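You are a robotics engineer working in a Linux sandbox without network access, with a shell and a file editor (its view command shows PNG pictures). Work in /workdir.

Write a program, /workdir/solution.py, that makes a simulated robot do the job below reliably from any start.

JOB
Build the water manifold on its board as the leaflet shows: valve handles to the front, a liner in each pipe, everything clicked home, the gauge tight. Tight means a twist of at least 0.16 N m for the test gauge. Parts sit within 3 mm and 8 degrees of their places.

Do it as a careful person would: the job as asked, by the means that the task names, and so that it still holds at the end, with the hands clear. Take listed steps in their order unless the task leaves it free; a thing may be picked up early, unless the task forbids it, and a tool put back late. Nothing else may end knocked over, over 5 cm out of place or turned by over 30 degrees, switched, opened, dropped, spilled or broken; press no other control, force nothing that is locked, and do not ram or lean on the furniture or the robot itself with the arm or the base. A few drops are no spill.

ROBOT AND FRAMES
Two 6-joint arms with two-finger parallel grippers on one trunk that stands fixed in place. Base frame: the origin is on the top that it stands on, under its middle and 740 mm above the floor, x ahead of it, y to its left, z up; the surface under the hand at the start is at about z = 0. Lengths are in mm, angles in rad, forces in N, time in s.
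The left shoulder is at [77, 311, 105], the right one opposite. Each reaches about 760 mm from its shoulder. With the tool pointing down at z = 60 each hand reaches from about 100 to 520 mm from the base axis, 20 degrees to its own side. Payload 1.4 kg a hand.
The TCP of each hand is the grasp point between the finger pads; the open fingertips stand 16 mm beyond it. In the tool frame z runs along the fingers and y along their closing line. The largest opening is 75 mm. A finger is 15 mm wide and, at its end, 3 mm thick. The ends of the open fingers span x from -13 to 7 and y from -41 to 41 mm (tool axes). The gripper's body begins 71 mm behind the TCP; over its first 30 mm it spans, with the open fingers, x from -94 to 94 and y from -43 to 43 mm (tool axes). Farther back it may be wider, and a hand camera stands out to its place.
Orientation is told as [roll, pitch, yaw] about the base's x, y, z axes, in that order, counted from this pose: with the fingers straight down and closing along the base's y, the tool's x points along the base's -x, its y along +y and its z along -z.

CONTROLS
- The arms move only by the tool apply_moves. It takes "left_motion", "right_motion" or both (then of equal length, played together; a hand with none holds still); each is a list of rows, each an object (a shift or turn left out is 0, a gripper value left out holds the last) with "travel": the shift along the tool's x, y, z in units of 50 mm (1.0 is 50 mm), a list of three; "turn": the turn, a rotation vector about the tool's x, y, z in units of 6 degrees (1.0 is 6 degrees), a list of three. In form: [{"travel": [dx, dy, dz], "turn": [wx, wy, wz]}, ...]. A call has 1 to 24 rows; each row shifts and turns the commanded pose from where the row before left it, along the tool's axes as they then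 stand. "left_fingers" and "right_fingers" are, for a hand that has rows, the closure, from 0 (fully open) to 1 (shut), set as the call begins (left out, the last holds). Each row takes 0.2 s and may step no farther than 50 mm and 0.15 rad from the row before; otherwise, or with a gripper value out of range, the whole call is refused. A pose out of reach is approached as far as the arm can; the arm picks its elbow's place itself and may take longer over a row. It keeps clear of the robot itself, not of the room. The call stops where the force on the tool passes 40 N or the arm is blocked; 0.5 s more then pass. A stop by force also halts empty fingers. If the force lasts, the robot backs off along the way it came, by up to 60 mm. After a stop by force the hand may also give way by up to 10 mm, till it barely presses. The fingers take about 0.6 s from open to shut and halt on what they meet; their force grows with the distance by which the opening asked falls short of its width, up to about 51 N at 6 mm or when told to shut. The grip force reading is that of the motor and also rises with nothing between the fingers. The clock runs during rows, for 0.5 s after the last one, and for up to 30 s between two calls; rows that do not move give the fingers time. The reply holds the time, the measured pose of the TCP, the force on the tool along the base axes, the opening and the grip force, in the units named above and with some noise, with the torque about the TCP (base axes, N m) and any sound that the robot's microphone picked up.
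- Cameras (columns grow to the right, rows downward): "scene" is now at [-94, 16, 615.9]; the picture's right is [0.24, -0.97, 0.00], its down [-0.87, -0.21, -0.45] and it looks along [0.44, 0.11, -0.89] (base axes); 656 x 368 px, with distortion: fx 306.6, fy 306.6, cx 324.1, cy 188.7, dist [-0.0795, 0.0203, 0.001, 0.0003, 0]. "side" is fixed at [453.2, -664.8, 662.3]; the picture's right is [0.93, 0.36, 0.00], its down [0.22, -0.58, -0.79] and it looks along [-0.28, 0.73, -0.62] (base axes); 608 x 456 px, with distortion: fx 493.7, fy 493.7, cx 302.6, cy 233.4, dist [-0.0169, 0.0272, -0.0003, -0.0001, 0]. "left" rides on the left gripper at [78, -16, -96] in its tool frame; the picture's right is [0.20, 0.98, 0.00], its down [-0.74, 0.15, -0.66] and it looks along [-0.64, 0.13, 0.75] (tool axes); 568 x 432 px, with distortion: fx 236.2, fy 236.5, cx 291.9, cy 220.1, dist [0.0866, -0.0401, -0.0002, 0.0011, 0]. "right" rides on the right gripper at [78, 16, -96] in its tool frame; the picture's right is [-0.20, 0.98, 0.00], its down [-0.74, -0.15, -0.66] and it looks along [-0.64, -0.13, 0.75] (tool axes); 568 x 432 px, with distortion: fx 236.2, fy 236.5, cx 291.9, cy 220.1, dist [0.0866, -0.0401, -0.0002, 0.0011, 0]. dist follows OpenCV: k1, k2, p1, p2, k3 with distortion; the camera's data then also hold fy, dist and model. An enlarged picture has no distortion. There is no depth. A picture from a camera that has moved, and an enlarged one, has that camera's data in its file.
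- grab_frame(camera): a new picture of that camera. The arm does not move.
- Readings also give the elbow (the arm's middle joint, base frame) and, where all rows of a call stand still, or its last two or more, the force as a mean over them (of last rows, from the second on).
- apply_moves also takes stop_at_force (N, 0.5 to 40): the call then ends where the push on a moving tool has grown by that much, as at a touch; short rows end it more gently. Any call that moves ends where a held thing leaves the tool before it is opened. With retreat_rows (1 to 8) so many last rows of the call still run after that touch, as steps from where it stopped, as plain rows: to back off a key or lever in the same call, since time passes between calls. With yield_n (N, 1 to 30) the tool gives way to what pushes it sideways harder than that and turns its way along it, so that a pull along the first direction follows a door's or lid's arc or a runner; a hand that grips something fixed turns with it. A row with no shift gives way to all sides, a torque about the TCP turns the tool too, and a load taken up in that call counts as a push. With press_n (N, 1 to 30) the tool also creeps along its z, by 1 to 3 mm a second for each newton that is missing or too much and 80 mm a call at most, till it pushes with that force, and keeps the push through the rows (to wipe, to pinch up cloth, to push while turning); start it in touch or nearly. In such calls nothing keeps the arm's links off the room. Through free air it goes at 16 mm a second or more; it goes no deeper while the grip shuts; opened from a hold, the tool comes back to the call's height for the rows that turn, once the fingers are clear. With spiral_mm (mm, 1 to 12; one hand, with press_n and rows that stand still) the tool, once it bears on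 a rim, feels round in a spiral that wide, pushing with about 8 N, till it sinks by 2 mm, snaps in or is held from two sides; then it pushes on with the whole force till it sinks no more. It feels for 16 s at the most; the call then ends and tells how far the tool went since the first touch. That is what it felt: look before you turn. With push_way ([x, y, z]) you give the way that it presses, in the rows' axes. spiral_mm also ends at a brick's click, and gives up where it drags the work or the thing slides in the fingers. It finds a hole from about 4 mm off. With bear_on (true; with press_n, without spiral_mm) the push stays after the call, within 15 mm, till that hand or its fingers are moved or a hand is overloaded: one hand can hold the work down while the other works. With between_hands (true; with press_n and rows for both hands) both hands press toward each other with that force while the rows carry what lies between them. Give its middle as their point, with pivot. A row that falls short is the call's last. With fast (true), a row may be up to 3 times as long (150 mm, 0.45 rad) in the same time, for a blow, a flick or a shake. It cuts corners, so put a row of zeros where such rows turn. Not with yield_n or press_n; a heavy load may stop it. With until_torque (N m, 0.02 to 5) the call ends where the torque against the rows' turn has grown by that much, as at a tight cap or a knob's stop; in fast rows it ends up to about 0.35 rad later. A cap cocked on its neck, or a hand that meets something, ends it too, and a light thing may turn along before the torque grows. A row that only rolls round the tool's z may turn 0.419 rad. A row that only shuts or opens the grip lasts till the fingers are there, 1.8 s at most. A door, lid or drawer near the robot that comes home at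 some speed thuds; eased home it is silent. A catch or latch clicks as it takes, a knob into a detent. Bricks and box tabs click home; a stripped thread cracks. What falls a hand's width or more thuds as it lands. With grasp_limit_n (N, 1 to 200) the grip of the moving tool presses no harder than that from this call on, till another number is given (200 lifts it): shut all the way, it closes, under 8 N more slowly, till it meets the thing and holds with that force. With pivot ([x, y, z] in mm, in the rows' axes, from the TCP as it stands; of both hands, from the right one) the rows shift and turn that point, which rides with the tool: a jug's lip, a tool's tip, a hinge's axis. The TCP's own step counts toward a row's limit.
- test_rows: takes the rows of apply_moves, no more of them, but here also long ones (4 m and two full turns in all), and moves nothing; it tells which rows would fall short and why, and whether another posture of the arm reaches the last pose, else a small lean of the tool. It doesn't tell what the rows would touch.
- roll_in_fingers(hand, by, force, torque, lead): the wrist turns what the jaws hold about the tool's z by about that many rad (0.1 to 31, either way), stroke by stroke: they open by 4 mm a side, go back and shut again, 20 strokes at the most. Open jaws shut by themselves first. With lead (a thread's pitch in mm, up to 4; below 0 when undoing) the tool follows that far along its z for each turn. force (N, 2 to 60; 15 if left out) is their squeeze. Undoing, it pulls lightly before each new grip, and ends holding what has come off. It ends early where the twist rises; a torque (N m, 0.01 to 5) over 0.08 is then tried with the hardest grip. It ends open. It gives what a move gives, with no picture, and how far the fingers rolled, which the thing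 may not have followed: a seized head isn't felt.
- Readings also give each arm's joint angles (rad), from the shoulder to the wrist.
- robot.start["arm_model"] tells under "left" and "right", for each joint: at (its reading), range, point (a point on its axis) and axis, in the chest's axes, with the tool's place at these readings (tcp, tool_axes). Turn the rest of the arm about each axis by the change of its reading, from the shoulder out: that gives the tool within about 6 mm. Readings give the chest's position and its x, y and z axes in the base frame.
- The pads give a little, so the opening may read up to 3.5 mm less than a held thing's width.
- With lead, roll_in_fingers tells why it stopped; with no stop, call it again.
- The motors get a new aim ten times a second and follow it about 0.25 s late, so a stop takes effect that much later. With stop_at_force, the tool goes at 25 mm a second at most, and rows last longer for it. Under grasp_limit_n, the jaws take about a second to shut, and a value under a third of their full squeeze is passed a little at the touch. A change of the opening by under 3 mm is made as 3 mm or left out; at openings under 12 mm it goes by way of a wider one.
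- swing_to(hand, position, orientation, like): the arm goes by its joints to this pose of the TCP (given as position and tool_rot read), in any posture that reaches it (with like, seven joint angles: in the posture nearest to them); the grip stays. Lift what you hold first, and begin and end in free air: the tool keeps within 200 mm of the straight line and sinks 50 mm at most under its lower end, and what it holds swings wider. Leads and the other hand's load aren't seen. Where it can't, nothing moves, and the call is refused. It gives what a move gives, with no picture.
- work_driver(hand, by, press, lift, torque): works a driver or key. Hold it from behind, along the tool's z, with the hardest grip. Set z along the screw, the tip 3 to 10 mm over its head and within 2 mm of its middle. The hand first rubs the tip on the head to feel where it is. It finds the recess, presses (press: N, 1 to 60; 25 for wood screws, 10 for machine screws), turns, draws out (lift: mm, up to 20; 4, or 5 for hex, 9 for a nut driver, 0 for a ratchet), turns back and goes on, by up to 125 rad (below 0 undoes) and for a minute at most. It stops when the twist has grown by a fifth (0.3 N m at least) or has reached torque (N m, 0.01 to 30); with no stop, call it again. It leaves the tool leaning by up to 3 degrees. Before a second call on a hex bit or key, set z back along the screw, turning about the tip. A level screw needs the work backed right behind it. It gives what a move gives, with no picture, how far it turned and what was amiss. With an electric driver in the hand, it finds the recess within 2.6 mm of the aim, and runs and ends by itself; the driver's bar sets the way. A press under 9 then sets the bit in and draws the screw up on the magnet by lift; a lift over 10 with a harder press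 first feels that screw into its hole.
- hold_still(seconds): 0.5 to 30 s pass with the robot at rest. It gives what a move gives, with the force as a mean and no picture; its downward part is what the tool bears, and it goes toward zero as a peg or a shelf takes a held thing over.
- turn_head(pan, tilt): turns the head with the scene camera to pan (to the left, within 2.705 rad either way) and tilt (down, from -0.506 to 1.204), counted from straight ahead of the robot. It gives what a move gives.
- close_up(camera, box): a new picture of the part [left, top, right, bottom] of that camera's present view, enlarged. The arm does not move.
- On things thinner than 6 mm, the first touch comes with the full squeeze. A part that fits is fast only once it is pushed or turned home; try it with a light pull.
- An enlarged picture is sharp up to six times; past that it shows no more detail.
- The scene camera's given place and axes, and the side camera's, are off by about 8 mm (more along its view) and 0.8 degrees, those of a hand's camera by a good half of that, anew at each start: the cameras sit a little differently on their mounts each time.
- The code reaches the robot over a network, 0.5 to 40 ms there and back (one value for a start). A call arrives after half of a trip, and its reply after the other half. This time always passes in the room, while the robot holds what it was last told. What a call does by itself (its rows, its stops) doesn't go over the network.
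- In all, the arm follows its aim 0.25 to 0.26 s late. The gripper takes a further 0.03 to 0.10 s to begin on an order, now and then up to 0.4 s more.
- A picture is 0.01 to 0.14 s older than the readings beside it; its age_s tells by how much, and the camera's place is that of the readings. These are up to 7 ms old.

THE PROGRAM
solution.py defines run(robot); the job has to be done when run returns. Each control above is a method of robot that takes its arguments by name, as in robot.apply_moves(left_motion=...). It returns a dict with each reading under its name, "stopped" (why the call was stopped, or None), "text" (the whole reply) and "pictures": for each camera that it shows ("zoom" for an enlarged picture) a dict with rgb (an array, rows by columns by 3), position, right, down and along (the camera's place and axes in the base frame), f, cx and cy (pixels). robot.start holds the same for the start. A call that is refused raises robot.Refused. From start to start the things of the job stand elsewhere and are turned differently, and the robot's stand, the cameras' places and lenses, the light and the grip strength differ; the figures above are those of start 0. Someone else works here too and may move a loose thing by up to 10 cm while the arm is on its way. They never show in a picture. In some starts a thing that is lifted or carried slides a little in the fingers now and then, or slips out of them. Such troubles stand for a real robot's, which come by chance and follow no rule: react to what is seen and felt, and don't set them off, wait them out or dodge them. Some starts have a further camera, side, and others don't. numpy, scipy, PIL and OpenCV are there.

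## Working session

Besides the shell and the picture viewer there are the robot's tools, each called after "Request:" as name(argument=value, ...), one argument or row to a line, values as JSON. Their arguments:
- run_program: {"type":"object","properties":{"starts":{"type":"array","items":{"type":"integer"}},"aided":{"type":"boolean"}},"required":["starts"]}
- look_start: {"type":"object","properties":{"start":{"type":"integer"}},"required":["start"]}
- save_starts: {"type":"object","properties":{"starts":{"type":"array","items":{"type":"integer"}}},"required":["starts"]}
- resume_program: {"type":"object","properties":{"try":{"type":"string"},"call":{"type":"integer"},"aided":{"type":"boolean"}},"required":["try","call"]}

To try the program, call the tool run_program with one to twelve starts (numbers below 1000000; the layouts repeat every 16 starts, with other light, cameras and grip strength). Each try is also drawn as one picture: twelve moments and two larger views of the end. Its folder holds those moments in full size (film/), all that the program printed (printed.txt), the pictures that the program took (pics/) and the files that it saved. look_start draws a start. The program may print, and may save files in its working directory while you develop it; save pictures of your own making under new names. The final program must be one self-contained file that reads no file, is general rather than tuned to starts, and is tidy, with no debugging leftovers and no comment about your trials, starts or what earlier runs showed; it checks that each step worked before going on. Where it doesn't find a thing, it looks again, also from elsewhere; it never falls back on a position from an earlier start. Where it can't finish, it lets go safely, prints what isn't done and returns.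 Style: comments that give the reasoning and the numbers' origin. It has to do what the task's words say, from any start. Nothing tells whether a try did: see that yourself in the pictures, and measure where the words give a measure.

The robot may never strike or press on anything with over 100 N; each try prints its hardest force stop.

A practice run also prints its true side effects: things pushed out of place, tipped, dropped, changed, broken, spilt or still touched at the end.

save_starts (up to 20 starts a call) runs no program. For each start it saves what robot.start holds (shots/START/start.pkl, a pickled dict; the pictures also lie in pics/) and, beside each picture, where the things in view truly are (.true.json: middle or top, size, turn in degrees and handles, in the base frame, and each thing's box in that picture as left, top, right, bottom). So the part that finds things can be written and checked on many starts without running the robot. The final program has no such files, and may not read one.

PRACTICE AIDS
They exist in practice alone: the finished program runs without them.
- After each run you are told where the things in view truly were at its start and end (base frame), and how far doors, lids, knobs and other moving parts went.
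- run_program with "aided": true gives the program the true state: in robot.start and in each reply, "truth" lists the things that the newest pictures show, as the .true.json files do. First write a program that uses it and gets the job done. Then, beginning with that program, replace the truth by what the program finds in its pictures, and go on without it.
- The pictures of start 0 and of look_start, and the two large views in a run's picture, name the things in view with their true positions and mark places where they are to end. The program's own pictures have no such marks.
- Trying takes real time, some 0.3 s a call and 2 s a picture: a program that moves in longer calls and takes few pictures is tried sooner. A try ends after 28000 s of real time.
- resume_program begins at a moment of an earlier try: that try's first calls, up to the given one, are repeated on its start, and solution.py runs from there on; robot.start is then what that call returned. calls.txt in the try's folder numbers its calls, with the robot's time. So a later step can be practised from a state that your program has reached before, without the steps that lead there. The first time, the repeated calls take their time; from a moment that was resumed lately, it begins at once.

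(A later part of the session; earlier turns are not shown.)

```bash
cd /workdir; cat src/c_kin.py src/e_room.py src/f_rig.py
```

```text
# ---------------------------------------------------------------------------------------------
# Kinematics. Link lengths and ranges are those of robot.start['arm_model'].
# ---------------------------------------------------------------------------------------------

SIDE = {'left': -1, 'right': 1}
JOINT_LOW = np.array([-2.583, -1.536, 0.035, -1.536, 0.035, -2.059])
JOINT_HIGH = np.array([3.019, 2.059, 3.054, 1.536, 3.107, 2.059])
WRIST_TO_TCP = spin(1, np.pi / 2) @ shift(44, 0, 166.3)
FOREARM, FOREARM_BEND = np.hypot(245, 60), np.arctan2(60, 245)
FINGERS_DOWN = spin(1, np.pi)
STIFFNESS = np.array([80e3, 80e3, 80e3, 10e3, 10e3, 10e3])     # N mm per rad, measured by pressing


def arm_base(hand):
    return shift(60, -300 * SIDE[hand])


def links(hand, q):
    """The frames of the six links and of the tool, for one posture or a stack of them."""
    side = SIDE[hand]
    turret = arm_base(hand) @ spin(2, side * q[..., 0])
    upper = turret @ shift(20, 0, 105) @ spin(1, q[..., 1])
    fore = upper @ shift(0, 0, 264) @ spin(1, q[..., 2] - np.pi / 2)
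    wrist = fore @ shift(245, 0, 60) @ spin(1, q[..., 3])
    fork = wrist @ shift(74) @ spin(2, side * (np.pi / 2 - q[..., 4]))
    flange = fork @ spin(0, side * q[..., 5])
    return turret, upper, fore, wrist, fork, flange, flange @ WRIST_TO_TCP


def tool_pose(hand, q):
    return links(hand, q)[-1]


def jacobian(hand, q, point=np.zeros(3)):
    """How the tool moves and turns at a point for each joint: six twists, as columns."""
    side, frames = SIDE[hand], links(hand, q)[:6]
    axes = np.stack([sign * pose[..., :3, axis] for pose, axis, sign
                     in zip(frames, (2, 1, 1, 1, 2, 0), (side, 1, 1, 1, -side, side))], -1)
    levers = point[..., None] - np.stack([pose[..., :3, 3] for pose in frames], -1)
    return np.concatenate([np.cross(axes, levers, axis=-2), axes], -2)


def give(hand, q, force):
    """How far beyond a posture the joints must be aimed for the TCP to exert a force."""
    return force @ jacobian(hand, q, tool_pose(hand, q)[..., :3, 3])[..., :3, :] / STIFFNESS


def posture(hand, pose):
    """The joint angles for a tool pose or a stack of them, elbow up; NaN beyond the arm's length."""
    side = SIDE[hand]
    flange = inverse(arm_base(hand)) @ pose @ inverse(WRIST_TO_TCP)
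    x, y, z = np.moveaxis(flange[..., :3, 3], -1, 0)
    yaw = np.arctan2(y, x)
    rot = spin(2, -yaw) @ flange
    dip = np.arctan2(-rot[..., 2, 0], rot[..., 0, 0])
    dip = wrap(dip - np.pi / 2) + np.pi / 2
    out, up = np.hypot(x, y) - 20 - 74 * np.cos(dip), z - 105 + 74 * np.sin(dip)
    cosine = (out ** 2 + up ** 2 - 264 ** 2 - FOREARM ** 2) / (2 * 264 * FOREARM)
    bend = np.arccos(np.where(abs(cosine) <= 1, cosine, np.nan))
    shoulder = np.arctan2(out, up) - np.arctan2(FOREARM * np.sin(bend), 264 + FOREARM * cosine)
    elbow = bend + FOREARM_BEND
    return np.stack([side * yaw, shoulder, elbow, dip + np.pi / 2 - shoulder - elbow,
                     np.pi / 2 - side * np.arcsin(np.clip(rot[..., 1, 0], -1, 1)),
                     side * np.arctan2(-rot[..., 1, 2], rot[..., 1, 1])], -1)


def joint_room(q):
    """How far a posture is from the nearest joint limit or from the stretched elbow."""
    room = np.minimum(np.minimum(q - JOINT_LOW, JOINT_HIGH - q).min(-1), (q[..., 2] - FOREARM_BEND) / 3)
    return np.nan_to_num(room, nan=-1.0)


def weight_torques(hand, q):
    """The joints' load (N m) from about 1 kg each at the elbow, the wrist and the palm."""
    frames, twists = links(hand, q), jacobian(hand, q)
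    torques = np.zeros(q.shape)
    for joints, pose in ((2, frames[2]), (3, frames[3]), (6, frames[6] @ shift(-44, 0, -100))):
        rise = twists[..., 2, :] + twists[..., 3, :] * pose[..., 1, 3:] - twists[..., 4, :] * pose[..., 0, 3:]
        torques[..., :joints] -= 0.01 * rise[..., :joints]
    return torques


def read_posture(reply, hand):
    """The posture from the tool's reading, which has finer steps than the joints' own."""
    roll, pitch, yaw = reply[hand + '_tool_rot']
    pose = shift(*reply[hand + '_position']) @ spin(2, yaw) @ spin(1, pitch) @ spin(0, roll) @ FINGERS_DOWN
    fine, coarse = posture(hand, pose), np.delete(reply[hand + '_joint angles'], 2)
    return fine if np.all(abs(fine - coarse) < 0.02) else coarse


# ---------------------------------------------------------------------------------------------
# Keeping clear of things
# ---------------------------------------------------------------------------------------------

class Room:
    """The height of all that stands on the table, as one arm has to keep clear of it."""
    CELL = 2.0
    CORNER = np.array([-560.0, -1000.0])
    WIDENINGS = np.array([0, 2, 4, 6, 10, 14, 20, 28])
    LOOSE_TOP = 66.0    # of the tallest loose thing, which someone may have put anywhere

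    def __init__(self, world, hand, without=()):
        self.world, self.hand = world, hand
        frames = world.frames()
        solids = [carry(frames[name][0], solid.corners) for name, thing in world.things.items()
                  if name in frames and name not in without and thing.parent != hand for solid in thing.shape.solids]
        for arm in SIDE:
            poses = links(arm, world.true_posture(arm))
            solids += [carry(poses[link], shape.corners()) for link, shape in world.body[arm]
                       if link == 0 or arm not in (hand, *without)]
        # The head's mast with its foot.
        solids += [56 * circle(12) + [0, 0, 70], np.array([(x, y, 900.0) for x in (-220, 25) for y in (-35, 35)])]
        heights = np.zeros((1000, 600), np.float32)
        for corners in sorted(solids, key=lambda c: c[:, 2].max()):
            outline = cv2.convexHull(np.int32((corners[:, :2] - self.CORNER) / self.CELL * 16))
            cv2.fillConvexPoly(heights, outline, float(corners[:, 2].max()), shift=4)
        # Beyond the job's own area there is the wall ahead, and higher furniture to the sides.
        x, y = (self.CORNER[i] + self.CELL * np.arange(n) for i, n in enumerate(heights.shape[::-1]))
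        aside = abs(y - frames['board'][0][1, 3]) > 590
        heights[aside] = np.maximum(heights[aside], 230)
        heights[:, x > 600] = 900
        layers = [heights]
        for more in np.diff(self.WIDENINGS):
            size = int(2 * more / self.CELL) + 1
            layers.append(cv2.dilate(layers[-1], cv2.getStructuringElement(cv2.MORPH_ELLIPSE, (size, size))))
        self.heights = np.stack(layers, -1).reshape(-1, len(layers))

    def gaps(self, points, floor=0.0):
        """How far points are from anything, up to the last widening; below 0 inside it."""
        cell = np.clip(np.rint((points[..., :2] - self.CORNER) / self.CELL).astype(int), 0, [599, 999])
        cell = cell[..., 1] * 600 + cell[..., 0]
        gaps = np.full(cell.shape, float(self.WIDENINGS[-1]))
        near = points[..., 2] < self.heights[cell, -1] + self.WIDENINGS[-1]
        gaps[near] = np.minimum(points[near][:, 2:] - self.heights[cell[near]], self.WIDENINGS + 1).max(-1)
        return np.minimum(gaps, points[..., 2] - floor)

    def clearance(self, q, opening, load=None, floor=0.0):
        """For each true posture, the least gap at the fingertips and that at all the rest.

        The load is a held shape with its pose in the tool; it counts with the fingertips.
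        """
        poses = links(self.hand, q)
        fingers = np.vstack([self.world.things[f'{self.hand} finger {sign}'].shape.skin(9)
                             + [0, sign * opening / 2, 0] for sign in (-1, 1)])
        tips = fingers[fingers[:, 2] > -16]
        if load:
            tips = np.vstack([tips, carry(load[1], load[0].skin(12))])
        rest = [carry(poses[6], fingers[fingers[:, 2] <= -16])]
        rest += [carry(poses[link], shape.skin(16 if link == 6 else 26))
                 for link, shape in self.world.body[self.hand] if link > 2]
        tips, rest = carry(poses[6], tips), np.concatenate(rest, 1)
        gaps = self.gaps(rest, floor).min(1)
        # The hand against its own upper arm, taken as a rod of 45 mm radius.
        own = carry(inverse(poses[1]), np.concatenate([tips[:, ::3], rest[:, ::3]], 1))
        own[..., 2] -= np.clip(own[..., 2], 0, 264)
        gaps = np.minimum(gaps, length(own).min(1) - 45)
        for link, shape in self.world.body[self.hand][:2]:
            points = carry(poses[link], shape.skin(26))
            away = length(points[..., :2] - arm_base(self.hand)[:2, 3]) > 95
            gaps = np.minimum(gaps, self.gaps(points).min(1, where=away, initial=99))
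        return self.gaps(tips, floor).min(1), gaps

    def route(self, start, goal, opening, load=None):
        """Postures that lead from start to goal in straight joint moves, or None.

        A moving arm strays by a centimetre or so, hence 18 mm of room, less only near the ends.
        """
        def gap(q):
            return np.minimum(*self.clearance(q, opening, load, self.LOOSE_TOP))

        ends = np.array([start, goal])
        end_points, end_gaps = tool_pose(self.hand, ends)[:, :3, 3], gap(ends)

        def free(a, b):
            q = np.linspace(a, b, int(abs(b - a).max() / 0.025) + 2)
            from_ends = length(tool_pose(self.hand, q)[:, None, :3, 3] - end_points)
            return np.all(gap(q) >= np.minimum(18, (end_gaps - 2.5 + 0.2 * from_ends).min(1)))

        if free(start, goal):
            return [goal]
        random = self.world.random
        for stray in (0.15, 0.3, 0.6):
            # Leaning the upper arm back and opening the elbow and the wrist all raise the hand.
            nodes = start + np.clip(random.uniform(-0.5, 1.5, (60, 1)), 0, 1) * (goal - start)
            nodes += stray * (random.normal(size=(60, 6)) * 0.6 - np.array([0, 1, 0.5, 0.7, 0, 0]) * random.uniform(0, 2, (60, 1)))
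            nodes = np.vstack([ends, nodes[(joint_room(nodes) > 0.05) & (abs(nodes[:, 4] - np.pi / 2) < 1.3) & (gap(nodes) >= 20)]])
            costs = length((nodes[:, None] - nodes) * [1, 1, 1, 0.6, 0.5, 0.3]) + 0.05
            checked = set()
            for _ in range(80):
                before = dijkstra(costs, indices=1, return_predecessors=True)[1]
                if before[0] < 0:
                    break
                path = [0]
                while path[-1] != 1:
                    path.append(before[path[-1]])
                for leg in zip(path, path[1:]):
                    if leg not in checked and not free(*nodes[list(leg)]):
                        costs[leg] = costs[leg[::-1]] = 0
                        break
                    checked.add(leg)
                else:
                    return list(nodes[path[1:]])
        return None



# ---------------------------------------------------------------------------------------------
# Driving the arms and the cameras
# ---------------------------------------------------------------------------------------------

class Rig:
    """The robot's controls, in terms of joint postures, kept in step with the world."""
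    # Raised above everything, and leaning out to the back, where the arm hides nothing.
    RAISED = np.array([-0.1, 1.3, 0.9, np.pi / 2, 0.0])
    PARKED = np.array([-2.25, 0.6, 0.7, 0.55, np.pi / 2, 0.0])
    FRICTION = 0.0045   # rad by which a joint stays behind its aim, measured in slow sweeps

    def __init__(self, robot):
        self.robot, self.world = robot, World()
        self.reply = robot.start
        self.world.note(robot.start)
        self.aim = dict(self.world.q)                       # the posture each arm is told to have
        self.sag = {hand: np.zeros(6) for hand in SIDE}     # how far it stays from that, beyond friction
        self.weight = dict.fromkeys(SIDE, 0.0)              # of what it carries
        self.snaps = 0      # how many were heard, less the pops of parts that came loose again
        # Most of each first picture is the grey table, which gives the camera's white balance.
        # The lower part of a hand's picture shows the gripper.
        self.table_colour = {camera: np.median(picture['rgb'][:260 if camera in SIDE else None].reshape(-1, 3), 0)
                             for camera, picture in robot.start['pictures'].items()}

    def call(self, control, **arguments):
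        reply = getattr(self.robot, control)(**arguments)
        if 'left_position' in reply:
            self.reply = reply
            self.world.note(reply)
            heard = ' '.join(line for line in reply['text'].splitlines() if line.startswith('heard'))
            self.snaps += ('snap' in heard or 'click' in heard) - ('pop' in heard)
            for name, thing in self.world.things.items():
                if thing.slot and thing.parent in SIDE and self.world.opening[thing.parent] < GRIPS[kind_of(name)].width - 5:
                    self.lose_aim(thing.parent)
                    self.weight[thing.parent], thing.parent = 0.0, None
                    raise Trouble(f'the {name} slipped out of the fingers')
        return reply

    def lose_aim(self, hand):
        """After a stop or one of the robot's own routines, the arm is aimed at where it is."""
        self.aim[hand], self.sag[hand] = self.world.q[hand], np.zeros(6)

    def play(self, hand, postures, opening=None, **options):
        """Sends these postures as rows, split where a step is too long. Tells whether all ran."""
        if opening is not None:
            options[hand + '_fingers'] = float(np.clip(1 - opening / 75, 0, 1))
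        rows, aims, last = [], [], self.aim[hand]
        for q in np.clip(postures, JOINT_LOW, JOINT_HIGH):
            step = as_six(inverse(tool_pose(hand, last)) @ tool_pose(hand, q))
            parts = int(max(length(step[:3]) / 46, length(step[3:]) / 0.142)) + 1
            for aim in np.linspace(last, q, parts + 1)[1:]:
                step = as_six(inverse(tool_pose(hand, last)) @ tool_pose(hand, aim))
                rows.append({'travel': (step[:3] / 50).tolist(), 'turn': (step[3:] / (6 * DEG)).tolist()})
                aims.append(aim)
                last = aim
        for first in range(0, len(rows), 24):
            reply = self.call('apply_moves', **{hand + '_motion': rows[first:first + 24]}, **options)
            self.aim[hand] = aims[first:first + 24][-1]
            if reply['stopped']:
                self.lose_aim(hand)
                return False
        return True

    def leg(self, hand, a, b, pace):
        """Rows for a straight joint move that eases in and out, at most `pace` mm a row."""
        poses = tool_pose(hand, np.linspace(a, b, 12))
        steps = np.array([as_six(step) for step in inverse(poses[:-1]) @ poses[1:]])
        rate = 11 * max(length(steps[:, :3]).max() / pace, length(steps[:, 3:]).max() / 0.14)
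        speeds = np.r_[0.4, np.ones(max(0, int(np.ceil(rate - 0.8)))), 0.4]
        return list(a + np.outer(np.cumsum(speeds) / speeds.sum(), b - a))

    def glide(self, hand, postures, pace=44, opening=None):
        rows, last = [], self.aim[hand]
        for q in postures:
            rows += self.leg(hand, last, q, pace)
            last = q
        return self.play(hand, rows + [last], opening)

    def lead(self, hand, q, push=0.0):
        """The aim that holds a posture, with the load, and with a push straight down."""
        return q + self.sag[hand] + give(hand, self.world.true_posture(hand, q), (self.weight[hand] - push) * UP)

    def travel(self, hand, goal, opening=None, load=None):
        """Goes round all obstacles to a true posture."""
        world = self.world
        route = Room(world, hand).route(world.true_posture(hand), goal, opening or world.opening[hand], load)
        if route is None:
            raise Trouble(f'the {hand} arm has no free way')
        self.sag[hand] = np.clip(self.sag[hand], -0.015, 0.015)
        aims = [self.lead(hand, world.read_for(hand, q)) for q in route]
        if not self.glide(hand, aims, 32 if load else 44, None if load else opening):
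            raise Trouble(f'the {hand} arm was stopped on its way')

    def park(self, hand):
        if abs(self.aim[hand] - self.PARKED).max() > 0.1:
            if 'board' in self.world.frames():
                self.travel(hand, self.world.true_posture(hand, self.PARKED))
            else:
                self.glide(hand, [np.r_[yaw, self.RAISED] for yaw in (self.aim[hand][0], -1.9)] + [self.PARKED])

    def postures(self, hand, poses):
        """The readings at which the tool truly has these poses."""
        true = posture(hand, poses)
        if np.isnan(true).any():
            raise Trouble(f'the {hand} arm does not reach there')
        return self.world.read_for(hand, true)

    def follow(self, hand, poses, push=0.0):
        """Takes the tool through true poses, each joint aimed ahead by its friction. Returns their lag."""
        path = self.postures(hand, poses)
        ways = path - np.vstack([self.world.q[hand]] * 3 + [path])[:-3]
        if not self.play(hand, self.lead(hand, path, push) + self.FRICTION * np.clip(ways / 0.004, -1, 1)):
            raise Trouble(f'the {hand} arm was stopped')
        return path[-1] - self.world.q[hand]

    def steer(self, hand, pose, pace=15, free=True):
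        """Moves the tool in a straight line. In free air, what it misses by is learned as sag."""
        before, start = self.world.q[hand], self.world.pose(hand)
        step = as_six(inverse(start) @ pose)
        n = int(max(length(step[:3]) / pace, length(step[3:]) / 0.1)) + 1
        shares = np.r_[np.arange(1, n), n - 0.3, n] / n if n > 1 else [1.0]
        lag = self.follow(hand, np.array([start @ nudge(step * share) for share in shares]))
        if free:
            self.sag[hand] += np.where(abs(self.world.q[hand] - before) > 0.005, 0.7, 0.3) * lag

    def servo(self, hand, pose, within, points=np.zeros((1, 3)), pace=15):
        """Steers until these points of the tool are so near their places sideways, and nearly so in height."""
        for _ in range(5):
            self.steer(hand, pose, pace)
            miss = carry(self.world.pose(hand), points) - carry(pose, points)
            if length(miss[:, :2]).max() < within and abs(miss[:, 2]).max() < 1 + within:
                break
        return miss

    def set_fingers(self, hand, opening, squeeze=200):
        self.play(hand, [self.aim[hand]], opening, grasp_limit_n=squeeze)
        return self.world.opening[hand]

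    def press(self, hand, pose):
        """Pushes down toward a pose in steps of 5 N till a snap is heard, and eases off. Tells whether it was."""
        q, snaps, push = self.postures(hand, pose), self.snaps, 0
        # The robot itself stops at a reading of 40 N, so the last steps are smaller.
        while self.snaps <= snaps and push < 60 and length(self.reply[hand + '_force']) < 38.5:
            step = 5 if length(self.reply[hand + '_force']) < 32 else 2
            push += step
            if not self.play(hand, [self.lead(hand, q, push - step / 2), self.lead(hand, q, push)]):
                return self.snaps > snaps
        self.play(hand, [self.lead(hand, q, rest) for rest in np.linspace(push, 1.5, 5)[1:]])
        return self.snaps > snaps

    def view(self, camera, picture=None):
        """A new picture, or the given one, ready for matching."""
        picture = picture or self.call('grab_frame', camera=camera)['pictures'][camera]
        if camera == 'scene':
            axes, _, back = np.linalg.svd(np.array([picture['right'], picture['down'], picture['along']], float).T)
            self.world.head = shift(*picture['position'])
            self.world.head[:3, :3] = axes @ back
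        return View(camera, picture, self.table_colour[camera])

    def close_up(self, view, points):
        """An enlarged picture of the part of this view in which these points lie."""
        pixels = view.pixels(carry(inverse(self.world.pose(view.camera + ' camera')), points))
        low, high = np.clip(pixels.min(0), 0, view.size), np.clip(pixels.max(0), 0, view.size)
        half = view.size / 2 * np.clip(((high - low) / view.size).max(), 1 / 6, 1)
        middle = np.clip((low + high) / 2, half, view.size - half)
        reply = self.call('close_up', camera=view.camera, box=np.r_[middle - half, middle + half].tolist())
        return View(view.camera, reply['pictures']['zoom'], self.table_colour[view.camera])
```

```bash
cd /workdir; cat src/d_see.py
```

```text
# ---------------------------------------------------------------------------------------------
# Pictures
# ---------------------------------------------------------------------------------------------

class View:
    """A picture with its lens, and the maps that the models are matched against."""
    TURNS = 8   # edge directions told apart

    def __init__(self, camera, picture, table_colour):
        self.camera = camera
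        self.focal = np.array([picture['f'], picture.get('fy', picture['f'])])
        self.centre = np.array([picture['cx'], picture['cy']])
        self.bend = np.array(picture.get('dist', np.zeros(5)), float)
        self.size = np.array(picture['rgb'].shape[1::-1])
        self.rgb = cv2.GaussianBlur(picture['rgb'].astype(np.float32), (0, 0), 0.7) / np.float32(table_colour)
        # On this scale an edge is about as strong in a shadow as in the light.
        self.tone = np.float32(100) * np.log(self.rgb + np.float32(0.5))
        self.maps = {}

    def pixels(self, points):
        """Where points given in the camera's axes show, by OpenCV's lens model."""
        depth = np.maximum(points[..., 2], 5.0)
        a, b = points[..., 0] / depth, points[..., 1] / depth
        k1, k2, p1, p2, k3 = self.bend
        if k1:
            rr = np.minimum(a * a + b * b, 2.6)     # the polynomial folds back beyond the corners
            radial = 1 + rr * (k1 + rr * (k2 + rr * k3))
            a, b = (a * radial + 2 * p1 * a * b + p2 * (rr + 2 * a * a),
                    b * radial + 2 * p2 * a * b + p1 * (rr + 2 * b * b))
        return np.stack([a, b], -1) * self.focal + self.centre

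    def shows(self, points, border=4):
        pixels = self.pixels(points)
        return (points[..., 2] > 20) & np.all((pixels > border) & (pixels < self.size - 1 - border), -1)

    def look_up(self, maps, layer, pixels):
        """Values of a stack of maps at these pixels; nothing outside the picture."""
        u, v = np.rint(pixels[..., 0]).astype(int), np.rint(pixels[..., 1]).astype(int)
        inside = (u >= 0) & (v >= 0) & (u < self.size[0]) & (v < self.size[1])
        return maps[layer, v * inside, u * inside] * inside

    def colour_maps(self, blur):
        """For each colour, how well the pixels fit its ranges, from 0 to 1."""
        if 'colour' not in self.maps:
            hue, saturation, value = cv2.split(cv2.cvtColor(self.rgb, cv2.COLOR_RGB2HSV))
            hue[hue > 300] -= 360
            self.maps['colour'] = [
                within(saturation, saturations, 0.08) * within(value, values, 0.15)
                * (within(hue, hues, 4) if hues else 1) for hues, saturations, values in COLOURS.values()]
        if ('colour', blur) not in self.maps:
            self.maps['colour', blur] = np.array([cv2.GaussianBlur(m, (0, 0), blur / 2) for m in self.maps['colour']])
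        return self.maps['colour', blur]

    def colour_distance(self, colour):
        """How far each pixel is from a patch of this colour."""
        if ('distance', colour) not in self.maps:
            self.maps['distance', colour] = cv2.distanceTransform(np.uint8(self.colour_maps(2)[colour] < 0.5), cv2.DIST_L2, 3)
        return self.maps['distance', colour]

    def edge_maps(self, blur):
        """For each direction, the nearness to an edge, less what clutter there gives by chance."""
        if 'edge' not in self.maps:
            smooth = cv2.GaussianBlur(self.tone, (0, 0), 0.7)
            du, dv = (cv2.Sobel(smooth, cv2.CV_32F, *order) for order in ((1, 0), (0, 1)))
            channel = (du * du + dv * dv).argmax(2)[..., None]
            du, dv = (np.take_along_axis(d, channel, 2)[..., 0] for d in (du, dv))
            found = cv2.Canny((8 * du).astype(np.int16), (8 * dv).astype(np.int16), 70, 130, L2gradient=True) > 0
            turn = np.arctan2(dv, du) * self.TURNS / np.pi
            self.maps['edge'] = [
                cv2.distanceTransform(np.uint8(~found | (abs((turn - i + 4) % self.TURNS - 4) > 0.9)), cv2.DIST_L2, 3)
                for i in range(self.TURNS)]
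        if ('edge', blur) not in self.maps:
            near = [np.exp(-0.5 * (np.minimum(d, 5 * blur) / blur) ** 2) for d in self.maps['edge']]
            self.maps['edge', blur] = np.array([m - 0.7 * cv2.blur(m, (int(8 * blur) | 1,) * 2) for m in near])
        return self.maps['edge', blur]

    def score(self, pixels, normals, spots, colours, blur):
        """How well edge samples and colour spots lie, for each of a stack of guesses."""
        blur = 2 ** int(np.clip(round(np.log2(blur)), 0, 4))
        turn = np.rint(np.arctan2(normals[..., 1], normals[..., 0]) * self.TURNS / np.pi).astype(int) % self.TURNS
        total = self.look_up(self.edge_maps(blur), turn, pixels).sum(-1) / max(1, pixels.shape[-2])
        if len(colours):
            total = total + 0.5 * self.look_up(self.colour_maps(blur), colours, spots).mean(-1)
        return total

    def edges_across(self, pixels, normals, reach):
        """Offsets and strengths of the three best edges across each sample, within reach."""
        steps = np.arange(-np.ceil(reach) - 2, np.ceil(reach) + 2.1, 0.5)
        across = pixels[:, None] + steps[:, None] * normals[:, None]
        profile = 0
        for aside in (-1.2, 0, 1.2):
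            at = (across + aside * normals[:, None, ::-1] * [1, -1]).astype(np.float32)
            profile = profile + cv2.remap(self.rgb, at, None, cv2.INTER_LINEAR, borderMode=cv2.BORDER_REPLICATE) / 3
        # Plain values place an edge without bias; its strength is taken against the local level.
        slope = length(profile[:, 4:] - profile[:, :-4])
        level = 0.5 + profile.mean((1, 2))[:, None]
        slope *= 100 / level
        before, here, after = slope[:, :-2], slope[:, 1:-1], slope[:, 2:]
        strength = np.where((here > before) & (here >= after) & (here > 4.5), here, 0)
        offset = steps[3:-3] + 0.25 * (before - after) / np.minimum(before - 2 * here + after, -1e-6)
        best = np.argsort(-strength, axis=1)[:, :3]
        return np.take_along_axis(offset, best, 1), np.take_along_axis(strength, best, 1)


def within(values, limits, soft):
    return np.clip(np.minimum(values - limits[0], limits[1] - values) / soft + 1, 0, 1)


class Samples:
    """What should show of some things in a view, and how it moves with the filter's errors."""

    def __init__(self, world, view, names, state):
        frames = world.frames(state)
        camera, camera_moves = frames[view.camera + ' camera']
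        to_camera, eye = inverse(camera), camera[:3, 3]
        points, directions, tags, owners = [], [], [], []
        for i, name in enumerate(names):
            pose = frames[name][0]
            edges, spots = world.things[name].shape.seen_from((inverse(pose) @ camera)[:3, 3])
            points.append(carry(pose, np.vstack([edges[:, :3], spots[:, :3]])))
            directions.append(np.vstack([edges[:, 3:6] @ pose[:3, :3].T, 0 * spots[:, :3]]))
            tags.append(np.r_[edges[:, 6] + 1000 * i, -1 - spots[:, 3]])
            owners.append(np.full(len(tags[-1]), i))
        points, directions, tags, owners = (np.concatenate(a) for a in (points, directions, tags, owners))
        self.possible = np.bincount(owners[tags >= 0], minlength=len(names))
        keep = np.flatnonzero(view.shows(carry(to_camera, points)))
        for name, shape, pose, grow in world.screens(frames):
            other = keep[owners[keep] != (names.index(name) if name in names else -1)]
            hidden = shape.hides((inverse(pose) @ camera)[:3, 3], carry(inverse(pose), points[other]), grow)
            keep = np.setdiff1d(keep, other[hidden])
        points, directions, tags, owners = points[keep], directions[keep], tags[keep].astype(int), owners[keep]

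        local = carry(to_camera, points)
        pixels = view.pixels(local)
        slope = np.stack([(view.pixels(local + 0.01 * axis) - pixels) / 0.01 for axis in camera[:3, :3]], -1)
        per_twist = np.concatenate([slope, np.cross(points[:, None], slope)], -1)
        moves = np.zeros((len(points), 2, len(state)))
        for i, name in enumerate(names):
            moves[owners == i] = per_twist[owners == i] @ (frames[name][1] - camera_moves)
        along = (slope @ directions[..., None])[..., 0]
        scale = view.focal[0] / length(points - eye)
        edge, spot = (tags >= 0) & (length(along) > 0.15 * scale), tags < 0
        self.pixels, self.moves, self.scale = pixels[edge], moves[edge], scale[edge]
        self.normals = unit(along[edge])[:, ::-1] * [-1, 1]
        self.edge, self.owner = tags[edge], owners[edge]
        self.spots, self.spot_moves = pixels[spot], moves[spot]
        self.colours, self.spot_owner = -1 - tags[spot], owners[spot]


# ---------------------------------------------------------------------------------------------
# The world: one Kalman filter over the arms' errors, the cameras' mounts and the things' poses
# ---------------------------------------------------------------------------------------------

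class Thing:
    def __init__(self, shape, slot):
        self.shape, self.slot = shape, slot
        self.parent = None          # 'table', a hand or another thing; None while not found
        self.pose = np.eye(4)       # in the parent's frame


class World:
    # An arm's errors: per joint a fixed offset and a bending under the arm's weight (rad per N m),
    # the place of its foot, and per joint a rest that changes as the arm moves.
    OFFSET = np.array([0.03, 0.03, 0.03, 0.03, 0.03, 0.03])
    BENDING = np.array([0.0, 0.004, 0.007, 0.025, 0.025, 0.02])
    FOOT = np.array([7.0, 7.0, 7.0])
    DRIFT = np.array([0.007, 0.007, 0.007, 0.01, 0.01, 0.01])
    HAND_MOUNT = (4, 2.5, 4, 0.008, 0.008, 0.008)
    HEAD_MOUNT = (8, 8, 12, 0.014, 0.014, 0.014)

    def __init__(self):
        self.state, self.cover = np.zeros(0), np.zeros((0, 0))
        self.things, self.slots = {}, {}
        self.q, self.opening = {}, {}
        self.head = np.eye(4)
        self.random = np.random.default_rng(0)
        self.slots['scene camera'] = self.add_errors(self.HEAD_MOUNT)
        for hand, side in SIDE.items():
            self.slots[hand] = self.add_errors(np.r_[self.OFFSET, self.BENDING, self.FOOT, self.DRIFT])
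            self.slots[hand + ' camera'] = self.add_errors(self.HAND_MOUNT)
            for sign in (-1, 1):
                self.things[f'{hand} finger {sign}'] = Thing(finger_shape(sign), None)
        self.body = {hand: [(1, link_shape((-28, 28), 32, (-25, 295))), (2, link_shape((-40, 280), 38, (-10, 95))),
                            (3, link_shape((-35, 100), 38, (-35, 35))), (3, link_shape((42, 106), 32, (30, 100))),
                            (6, palm_shape()), (6, camera_shape(side)), (0, post_shape(52, 140))]
                     for hand, side in SIDE.items()}

    def add_errors(self, spread):
        n = len(self.state)
        self.state = np.r_[self.state, np.zeros(len(spread))]
        self.cover = np.pad(self.cover, (0, len(spread)))
        self.cover[n:, n:] = np.diag(np.square(spread))
        return slice(n, len(self.state))

    def add(self, name, shape):
        self.things[name] = Thing(shape, self.add_errors(np.zeros(6)))

    def put(self, name, parent, pose, spread):
        """Sets a thing anew, with the doubt along and about its own axes."""
        thing = self.things[name]
        thing.parent, thing.pose = parent, pose
        self.state[thing.slot] = self.cover[thing.slot] = self.cover[:, thing.slot] = 0
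        self.doubt(thing.slot, spread)

    def doubt(self, slot, spread):
        self.cover[slot, slot] += np.diag(np.square(spread))

    def note(self, reply):
        """Takes in the arms' readings. The drift is forgotten over about half a radian of travel."""
        for hand in SIDE:
            q = read_posture(reply, hand)
            travel = length(q - self.q.get(hand, q))
            if hand not in self.q or self.has_moved(hand, q):
                self.q[hand] = q
                keep, drift = np.exp(-travel / 0.5), slice(self.slots[hand].stop - 6, self.slots[hand].stop)
                self.state[drift] *= keep
                self.cover[drift] *= keep
                self.cover[:, drift] *= keep
                self.doubt(drift, self.DRIFT * np.sqrt(1 - keep ** 2))
            self.opening[hand] = reply[hand + '_gripper_width']
            for sign in (-1, 1):
                finger = self.things[f'{hand} finger {sign}']
                finger.parent, finger.pose = hand, shift(y=sign * self.opening[hand] / 2)

    def has_moved(self, hand, q):
        """Whether a reading differs from the last by more than its last digits."""
        step = as_six(inverse(tool_pose(hand, self.q[hand])) @ tool_pose(hand, q))
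        return length(step[:3]) > 0.25 or length(step[3:]) > 0.003

    def error_map(self, hand, q):
        """True less read joint angles, per unit of each of the arm's errors."""
        moves = jacobian(hand, q, tool_pose(hand, q)[..., :3, 3]) * np.repeat([1, 300], 3)[:, None]
        back = np.swapaxes(moves, -1, -2)
        # The damping keeps the foot's share finite where the arm is stretched out.
        foot = back @ np.linalg.inv(moves @ back + 15 ** 2 * np.eye(6))[..., :3]
        each = np.eye(6) + 0 * moves
        return np.concatenate([each, each * weight_torques(hand, q)[..., None], foot, each], -1)

    def true_posture(self, hand, q=None):
        q = self.q[hand] if q is None else q
        return q + self.error_map(hand, q) @ self.state[self.slots[hand]]

    def read_for(self, hand, true):
        """The reading at which the arm truly has this posture."""
        q = true
        for _ in range(2):
            q = q + true - self.true_posture(hand, q)
        return q

    def frames(self, state=None):
        """For each hand, camera and found thing: its pose, and its twist per unit of each error."""
        state = self.state if state is None else state
        frames = {'table': (np.eye(4), np.zeros((6, len(state))))}

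        def hang(name, parent, pose, slot):
            pose, moves = frames[parent][0] @ pose, frames[parent][1].copy()
            if slot:
                pose = pose @ nudge(state[slot])
                moves[:, slot] += twist_map(pose)
            frames[name] = pose, moves

        hang('scene camera', 'table', self.head, self.slots['scene camera'])
        for hand, side in SIDE.items():
            errors = self.error_map(hand, self.q[hand])
            q = self.q[hand] + errors @ state[self.slots[hand]]
            frames[hand] = tool_pose(hand, q), np.zeros((6, len(state)))
            frames[hand][1][:, self.slots[hand]] = jacobian(hand, q) @ errors
            mount = shift(78, 16.3 * side, -96.3) @ spin(2, 0.2044 * side) @ spin(1, -0.7152) @ spin(2, np.pi / 2)
            hang(hand + ' camera', hand, mount, self.slots[hand + ' camera'])
        waiting = [name for name, thing in self.things.items() if thing.parent]
        for name in waiting:
            thing = self.things[name]
            if thing.parent in frames:
                hang(name, thing.parent, thing.pose, thing.slot)
            elif thing.parent in waiting:
                waiting.append(name)
        return frames

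    def pose(self, name):
        return self.frames()[name][0]

    def skin(self, name):
        return self.things[name].shape.skin(16)

    def spread(self, name, other, point):
        """Standard deviations of one frame against another, at a point, in base axes."""
        frames = self.frames()
        moves = twist_map(shift(*-point)) @ (frames[name][1] - frames[other][1])
        return np.sqrt(np.maximum(np.diag(moves @ self.cover @ moves.T), 0))

    def screens(self, frames):
        """All that may hide something: name, shape, pose and a margin for its uncertain outline."""
        for name, thing in self.things.items():
            if name in frames:
                yield name, thing.shape, frames[name][0], -0.15 if thing.slot else 0.7
        for hand in SIDE:
            poses = links(hand, self.true_posture(hand))
            for link, shape in self.body[hand]:
                if shape is not self.body[hand][5][1]:
                    yield hand, shape, poses[link], 2.0

    def root(self):
        """A matrix whose columns are independent errors of one standard deviation each."""
        scale = np.sqrt(np.maximum(np.diag(self.cover), 1e-18))
        values, vectors = np.linalg.eigh(self.cover / np.outer(scale, scale))
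        keep = values > 1e-9
        return scale[:, None] * vectors[:, keep] * np.sqrt(values[keep])

    def rough_fit(self, view, samples, root):
        """Searches the errors that move the picture most, by breeding the best guesses."""
        few = self.random.permutation(len(samples.pixels))[:160]
        some = self.random.permutation(len(samples.spots))[:70]
        moves, spot_moves = samples.moves[few] @ root, samples.spot_moves[some] @ root
        _, sway, ways = np.linalg.svd(moves.reshape(-1, root.shape[1]) / np.sqrt(len(few)), full_matrices=False)
        ways, sway = ways[sway > 0.7][:8], sway[sway > 0.7][:8]
        if not len(sway) or sway[0] < 1.5:
            return np.zeros(root.shape[1])
        moves, spot_moves = moves @ ways.T, spot_moves @ ways.T
        blur = np.clip(sway[0] / 3, 2, 12)
        guesses = 1.3 * self.random.normal(size=(2500, len(sway)))
        guesses[0] = 0
        while True:
            score = view.score(samples.pixels[few] + np.tensordot(guesses, moves, (1, 2)), samples.normals[few],
                               samples.spots[some] + np.tensordot(guesses, spot_moves, (1, 2)), samples.colours[some], blur)
            best = guesses[np.argsort(0.004 * np.sum(guesses ** 2, 1) - score)[:40]]
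            if blur < 1.2:
                return best[0] @ ways
            jitter = self.random.normal(size=(600, len(sway))) * np.minimum(0.6, 0.5 * blur / sway)
            guesses = np.vstack([best, np.tile(best, (15, 1)) + jitter])
            blur *= 0.75

    def fit(self, view, names):
        """Matches these things' edges in a view, without changing the filter."""
        root = self.root()
        samples = Samples(self, view, names, self.state)
        if len(samples.pixels) < 10:
            return Match(names)
        errors = self.rough_fit(view, samples, root)
        for reach in (5, 3.5, 2.5, 2):
            samples = Samples(self, view, names, self.state + root @ errors)
            if len(samples.pixels) < 10:
                return Match(names)
            # Pixel noise plus the models' own error; samples of one edge share the latter.
            noise = np.hypot(0.35, 0.12 * samples.scale)
            shared = np.sqrt(np.maximum(1, np.bincount(samples.edge)[samples.edge] / 2))
            offsets, strengths = view.edges_across(samples.pixels, samples.normals, reach * max(1, noise.mean()))
            rows = np.einsum('ni,nij->nj', samples.normals, samples.moves) @ root
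            step = np.zeros(len(errors))
            for width in np.array([1.2, 0.9, 0.7]) * reach:
                misses = (offsets - (rows @ step)[:, None]) / (width * noise[:, None])
                trust = np.minimum(strengths / 12, 1) / (1 + misses ** 2) ** 2
                pick = np.arange(len(trust)), trust.argmax(1)
                weights = trust[pick] / noise ** 2 / shared
                normal = rows.T @ (rows * weights[:, None]) + np.eye(len(errors))
                step = np.linalg.solve(normal, rows.T @ (weights * offsets[pick]) - errors)
            errors = errors + step
        match = Match(names)
        match.state, match.cover = self.state + root @ errors, root @ np.linalg.solve(normal, root.T)
        match.strain = length(errors)
        misses = offsets[pick] - rows @ step
        hit = (strengths[pick] > 0) & (abs(misses) < 2.2 * noise)
        tint = view.look_up(view.colour_maps(1), samples.colours, samples.spots)
        for i, name in enumerate(names):
            edges, spots = samples.owner == i, samples.spot_owner == i
            match.shown[name] = edges.sum() / max(1, samples.possible[i])
            match.edges[name] = hit[edges].sum() / (edges.sum() + 2)
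            match.colour[name] = (tint[spots].sum() + 0.5) / (spots.sum() + 1)
        match.samples, match.hit, match.misses = samples, hit, misses
        return match

    def accept(self, match):
        self.state, self.cover = match.state, match.cover

    def scan(self, view, shape, places, turns, step, count):
        """The best few poses among turns at places `step` apart: by colour first, then by edges too."""
        to_camera, centre = inverse(self.pose(view.camera + ' camera')), shape.middle()
        middle = carry(to_camera, places + carry(turns, centre[None]).mean(0))
        keep = view.shows(middle)
        for colour in np.unique(shape.spots[:, 3]).astype(int):
            spots = shape.spots[shape.spots[:, 3] == colour, :3]
            if len(spots) > 0.2 * len(shape.spots):
                reach = (np.median(length(spots - centre)) + step) * view.focal[0] / middle[:, 2]
                keep &= view.look_up(view.colour_distance(colour)[None], 0, view.pixels(middle)) < reach
        poses = (shift(*places[keep].T)[:, None] @ turns).reshape(-1, 4, 4)
        local = to_camera @ poses
        middle = carry(local, centre[None])[:, 0]
        keep = view.shows(middle)
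        poses, local, middle = poses[keep], local[keep], middle[keep]
        eyes = inverse(local)[:, :3, 3]
        # Poses that are seen from about the same side and distance share one outline.
        kinds = np.rint(2.5 * unit(eyes)) @ [1, 8, 64] + 512 * np.rint(np.log2(length(middle)))
        scores = np.zeros(len(poses))
        for kind in np.unique(kinds):
            group = np.flatnonzero(kinds == kind)
            edges, spots = shape.seen_from(eyes[group].mean(0))
            edges, spots = self.random.permutation(edges)[:70], self.random.permutation(spots)[:24]
            if len(spots) < 3:
                continue
            blur = max(1, 0.5 * step * view.focal[0] / length(middle[group]).mean())
            colours = spots[:, 3].astype(int)
            tint = view.look_up(view.colour_maps(2), colours[:8], view.pixels(carry(local[group], spots[:8, :3])))
            group = group[tint.mean(1) > 0.25]
            pixels = view.pixels(carry(local[group], edges[:, :3]))
            along = view.pixels(carry(local[group], edges[:, :3] + 0.1 * edges[:, 3:6])) - pixels
            scores[group] = view.score(pixels, along[..., ::-1] * [-1, 1],
                                       view.pixels(carry(local[group], spots[:, :3])), colours, blur)
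        found = []
        while len(found) < count and np.any(scores > 0.3):
            best = scores.argmax()
            found.append((scores[best], poses[best]))
            alike = np.sum(poses[:, :3, :3] * poses[best, :3, :3], (1, 2)) > 1.5
            scores[alike & (length(middle - middle[best]) < 3 * step)] = 0
        return found


class Match:
    """The outcome of a fit: for each thing the shares of it in view, of edges met and of right colour."""

    def __init__(self, names):
        self.shown, self.edges, self.colour = (dict.fromkeys(names, 0.0) for _ in range(3))
        self.state = self.cover = None
        self.strain = 0.0   # how far the fit moved the filter, in standard deviations

    def merit(self, name):
        return self.edges[name] + 0.5 * self.colour[name] + 0.6 * self.shown[name] - 0.02 * self.strain

    def good(self, name, least=0.25):
        return self.shown[name] > least and self.edges[name] > 0.45 and self.colour[name] > 0.45
```

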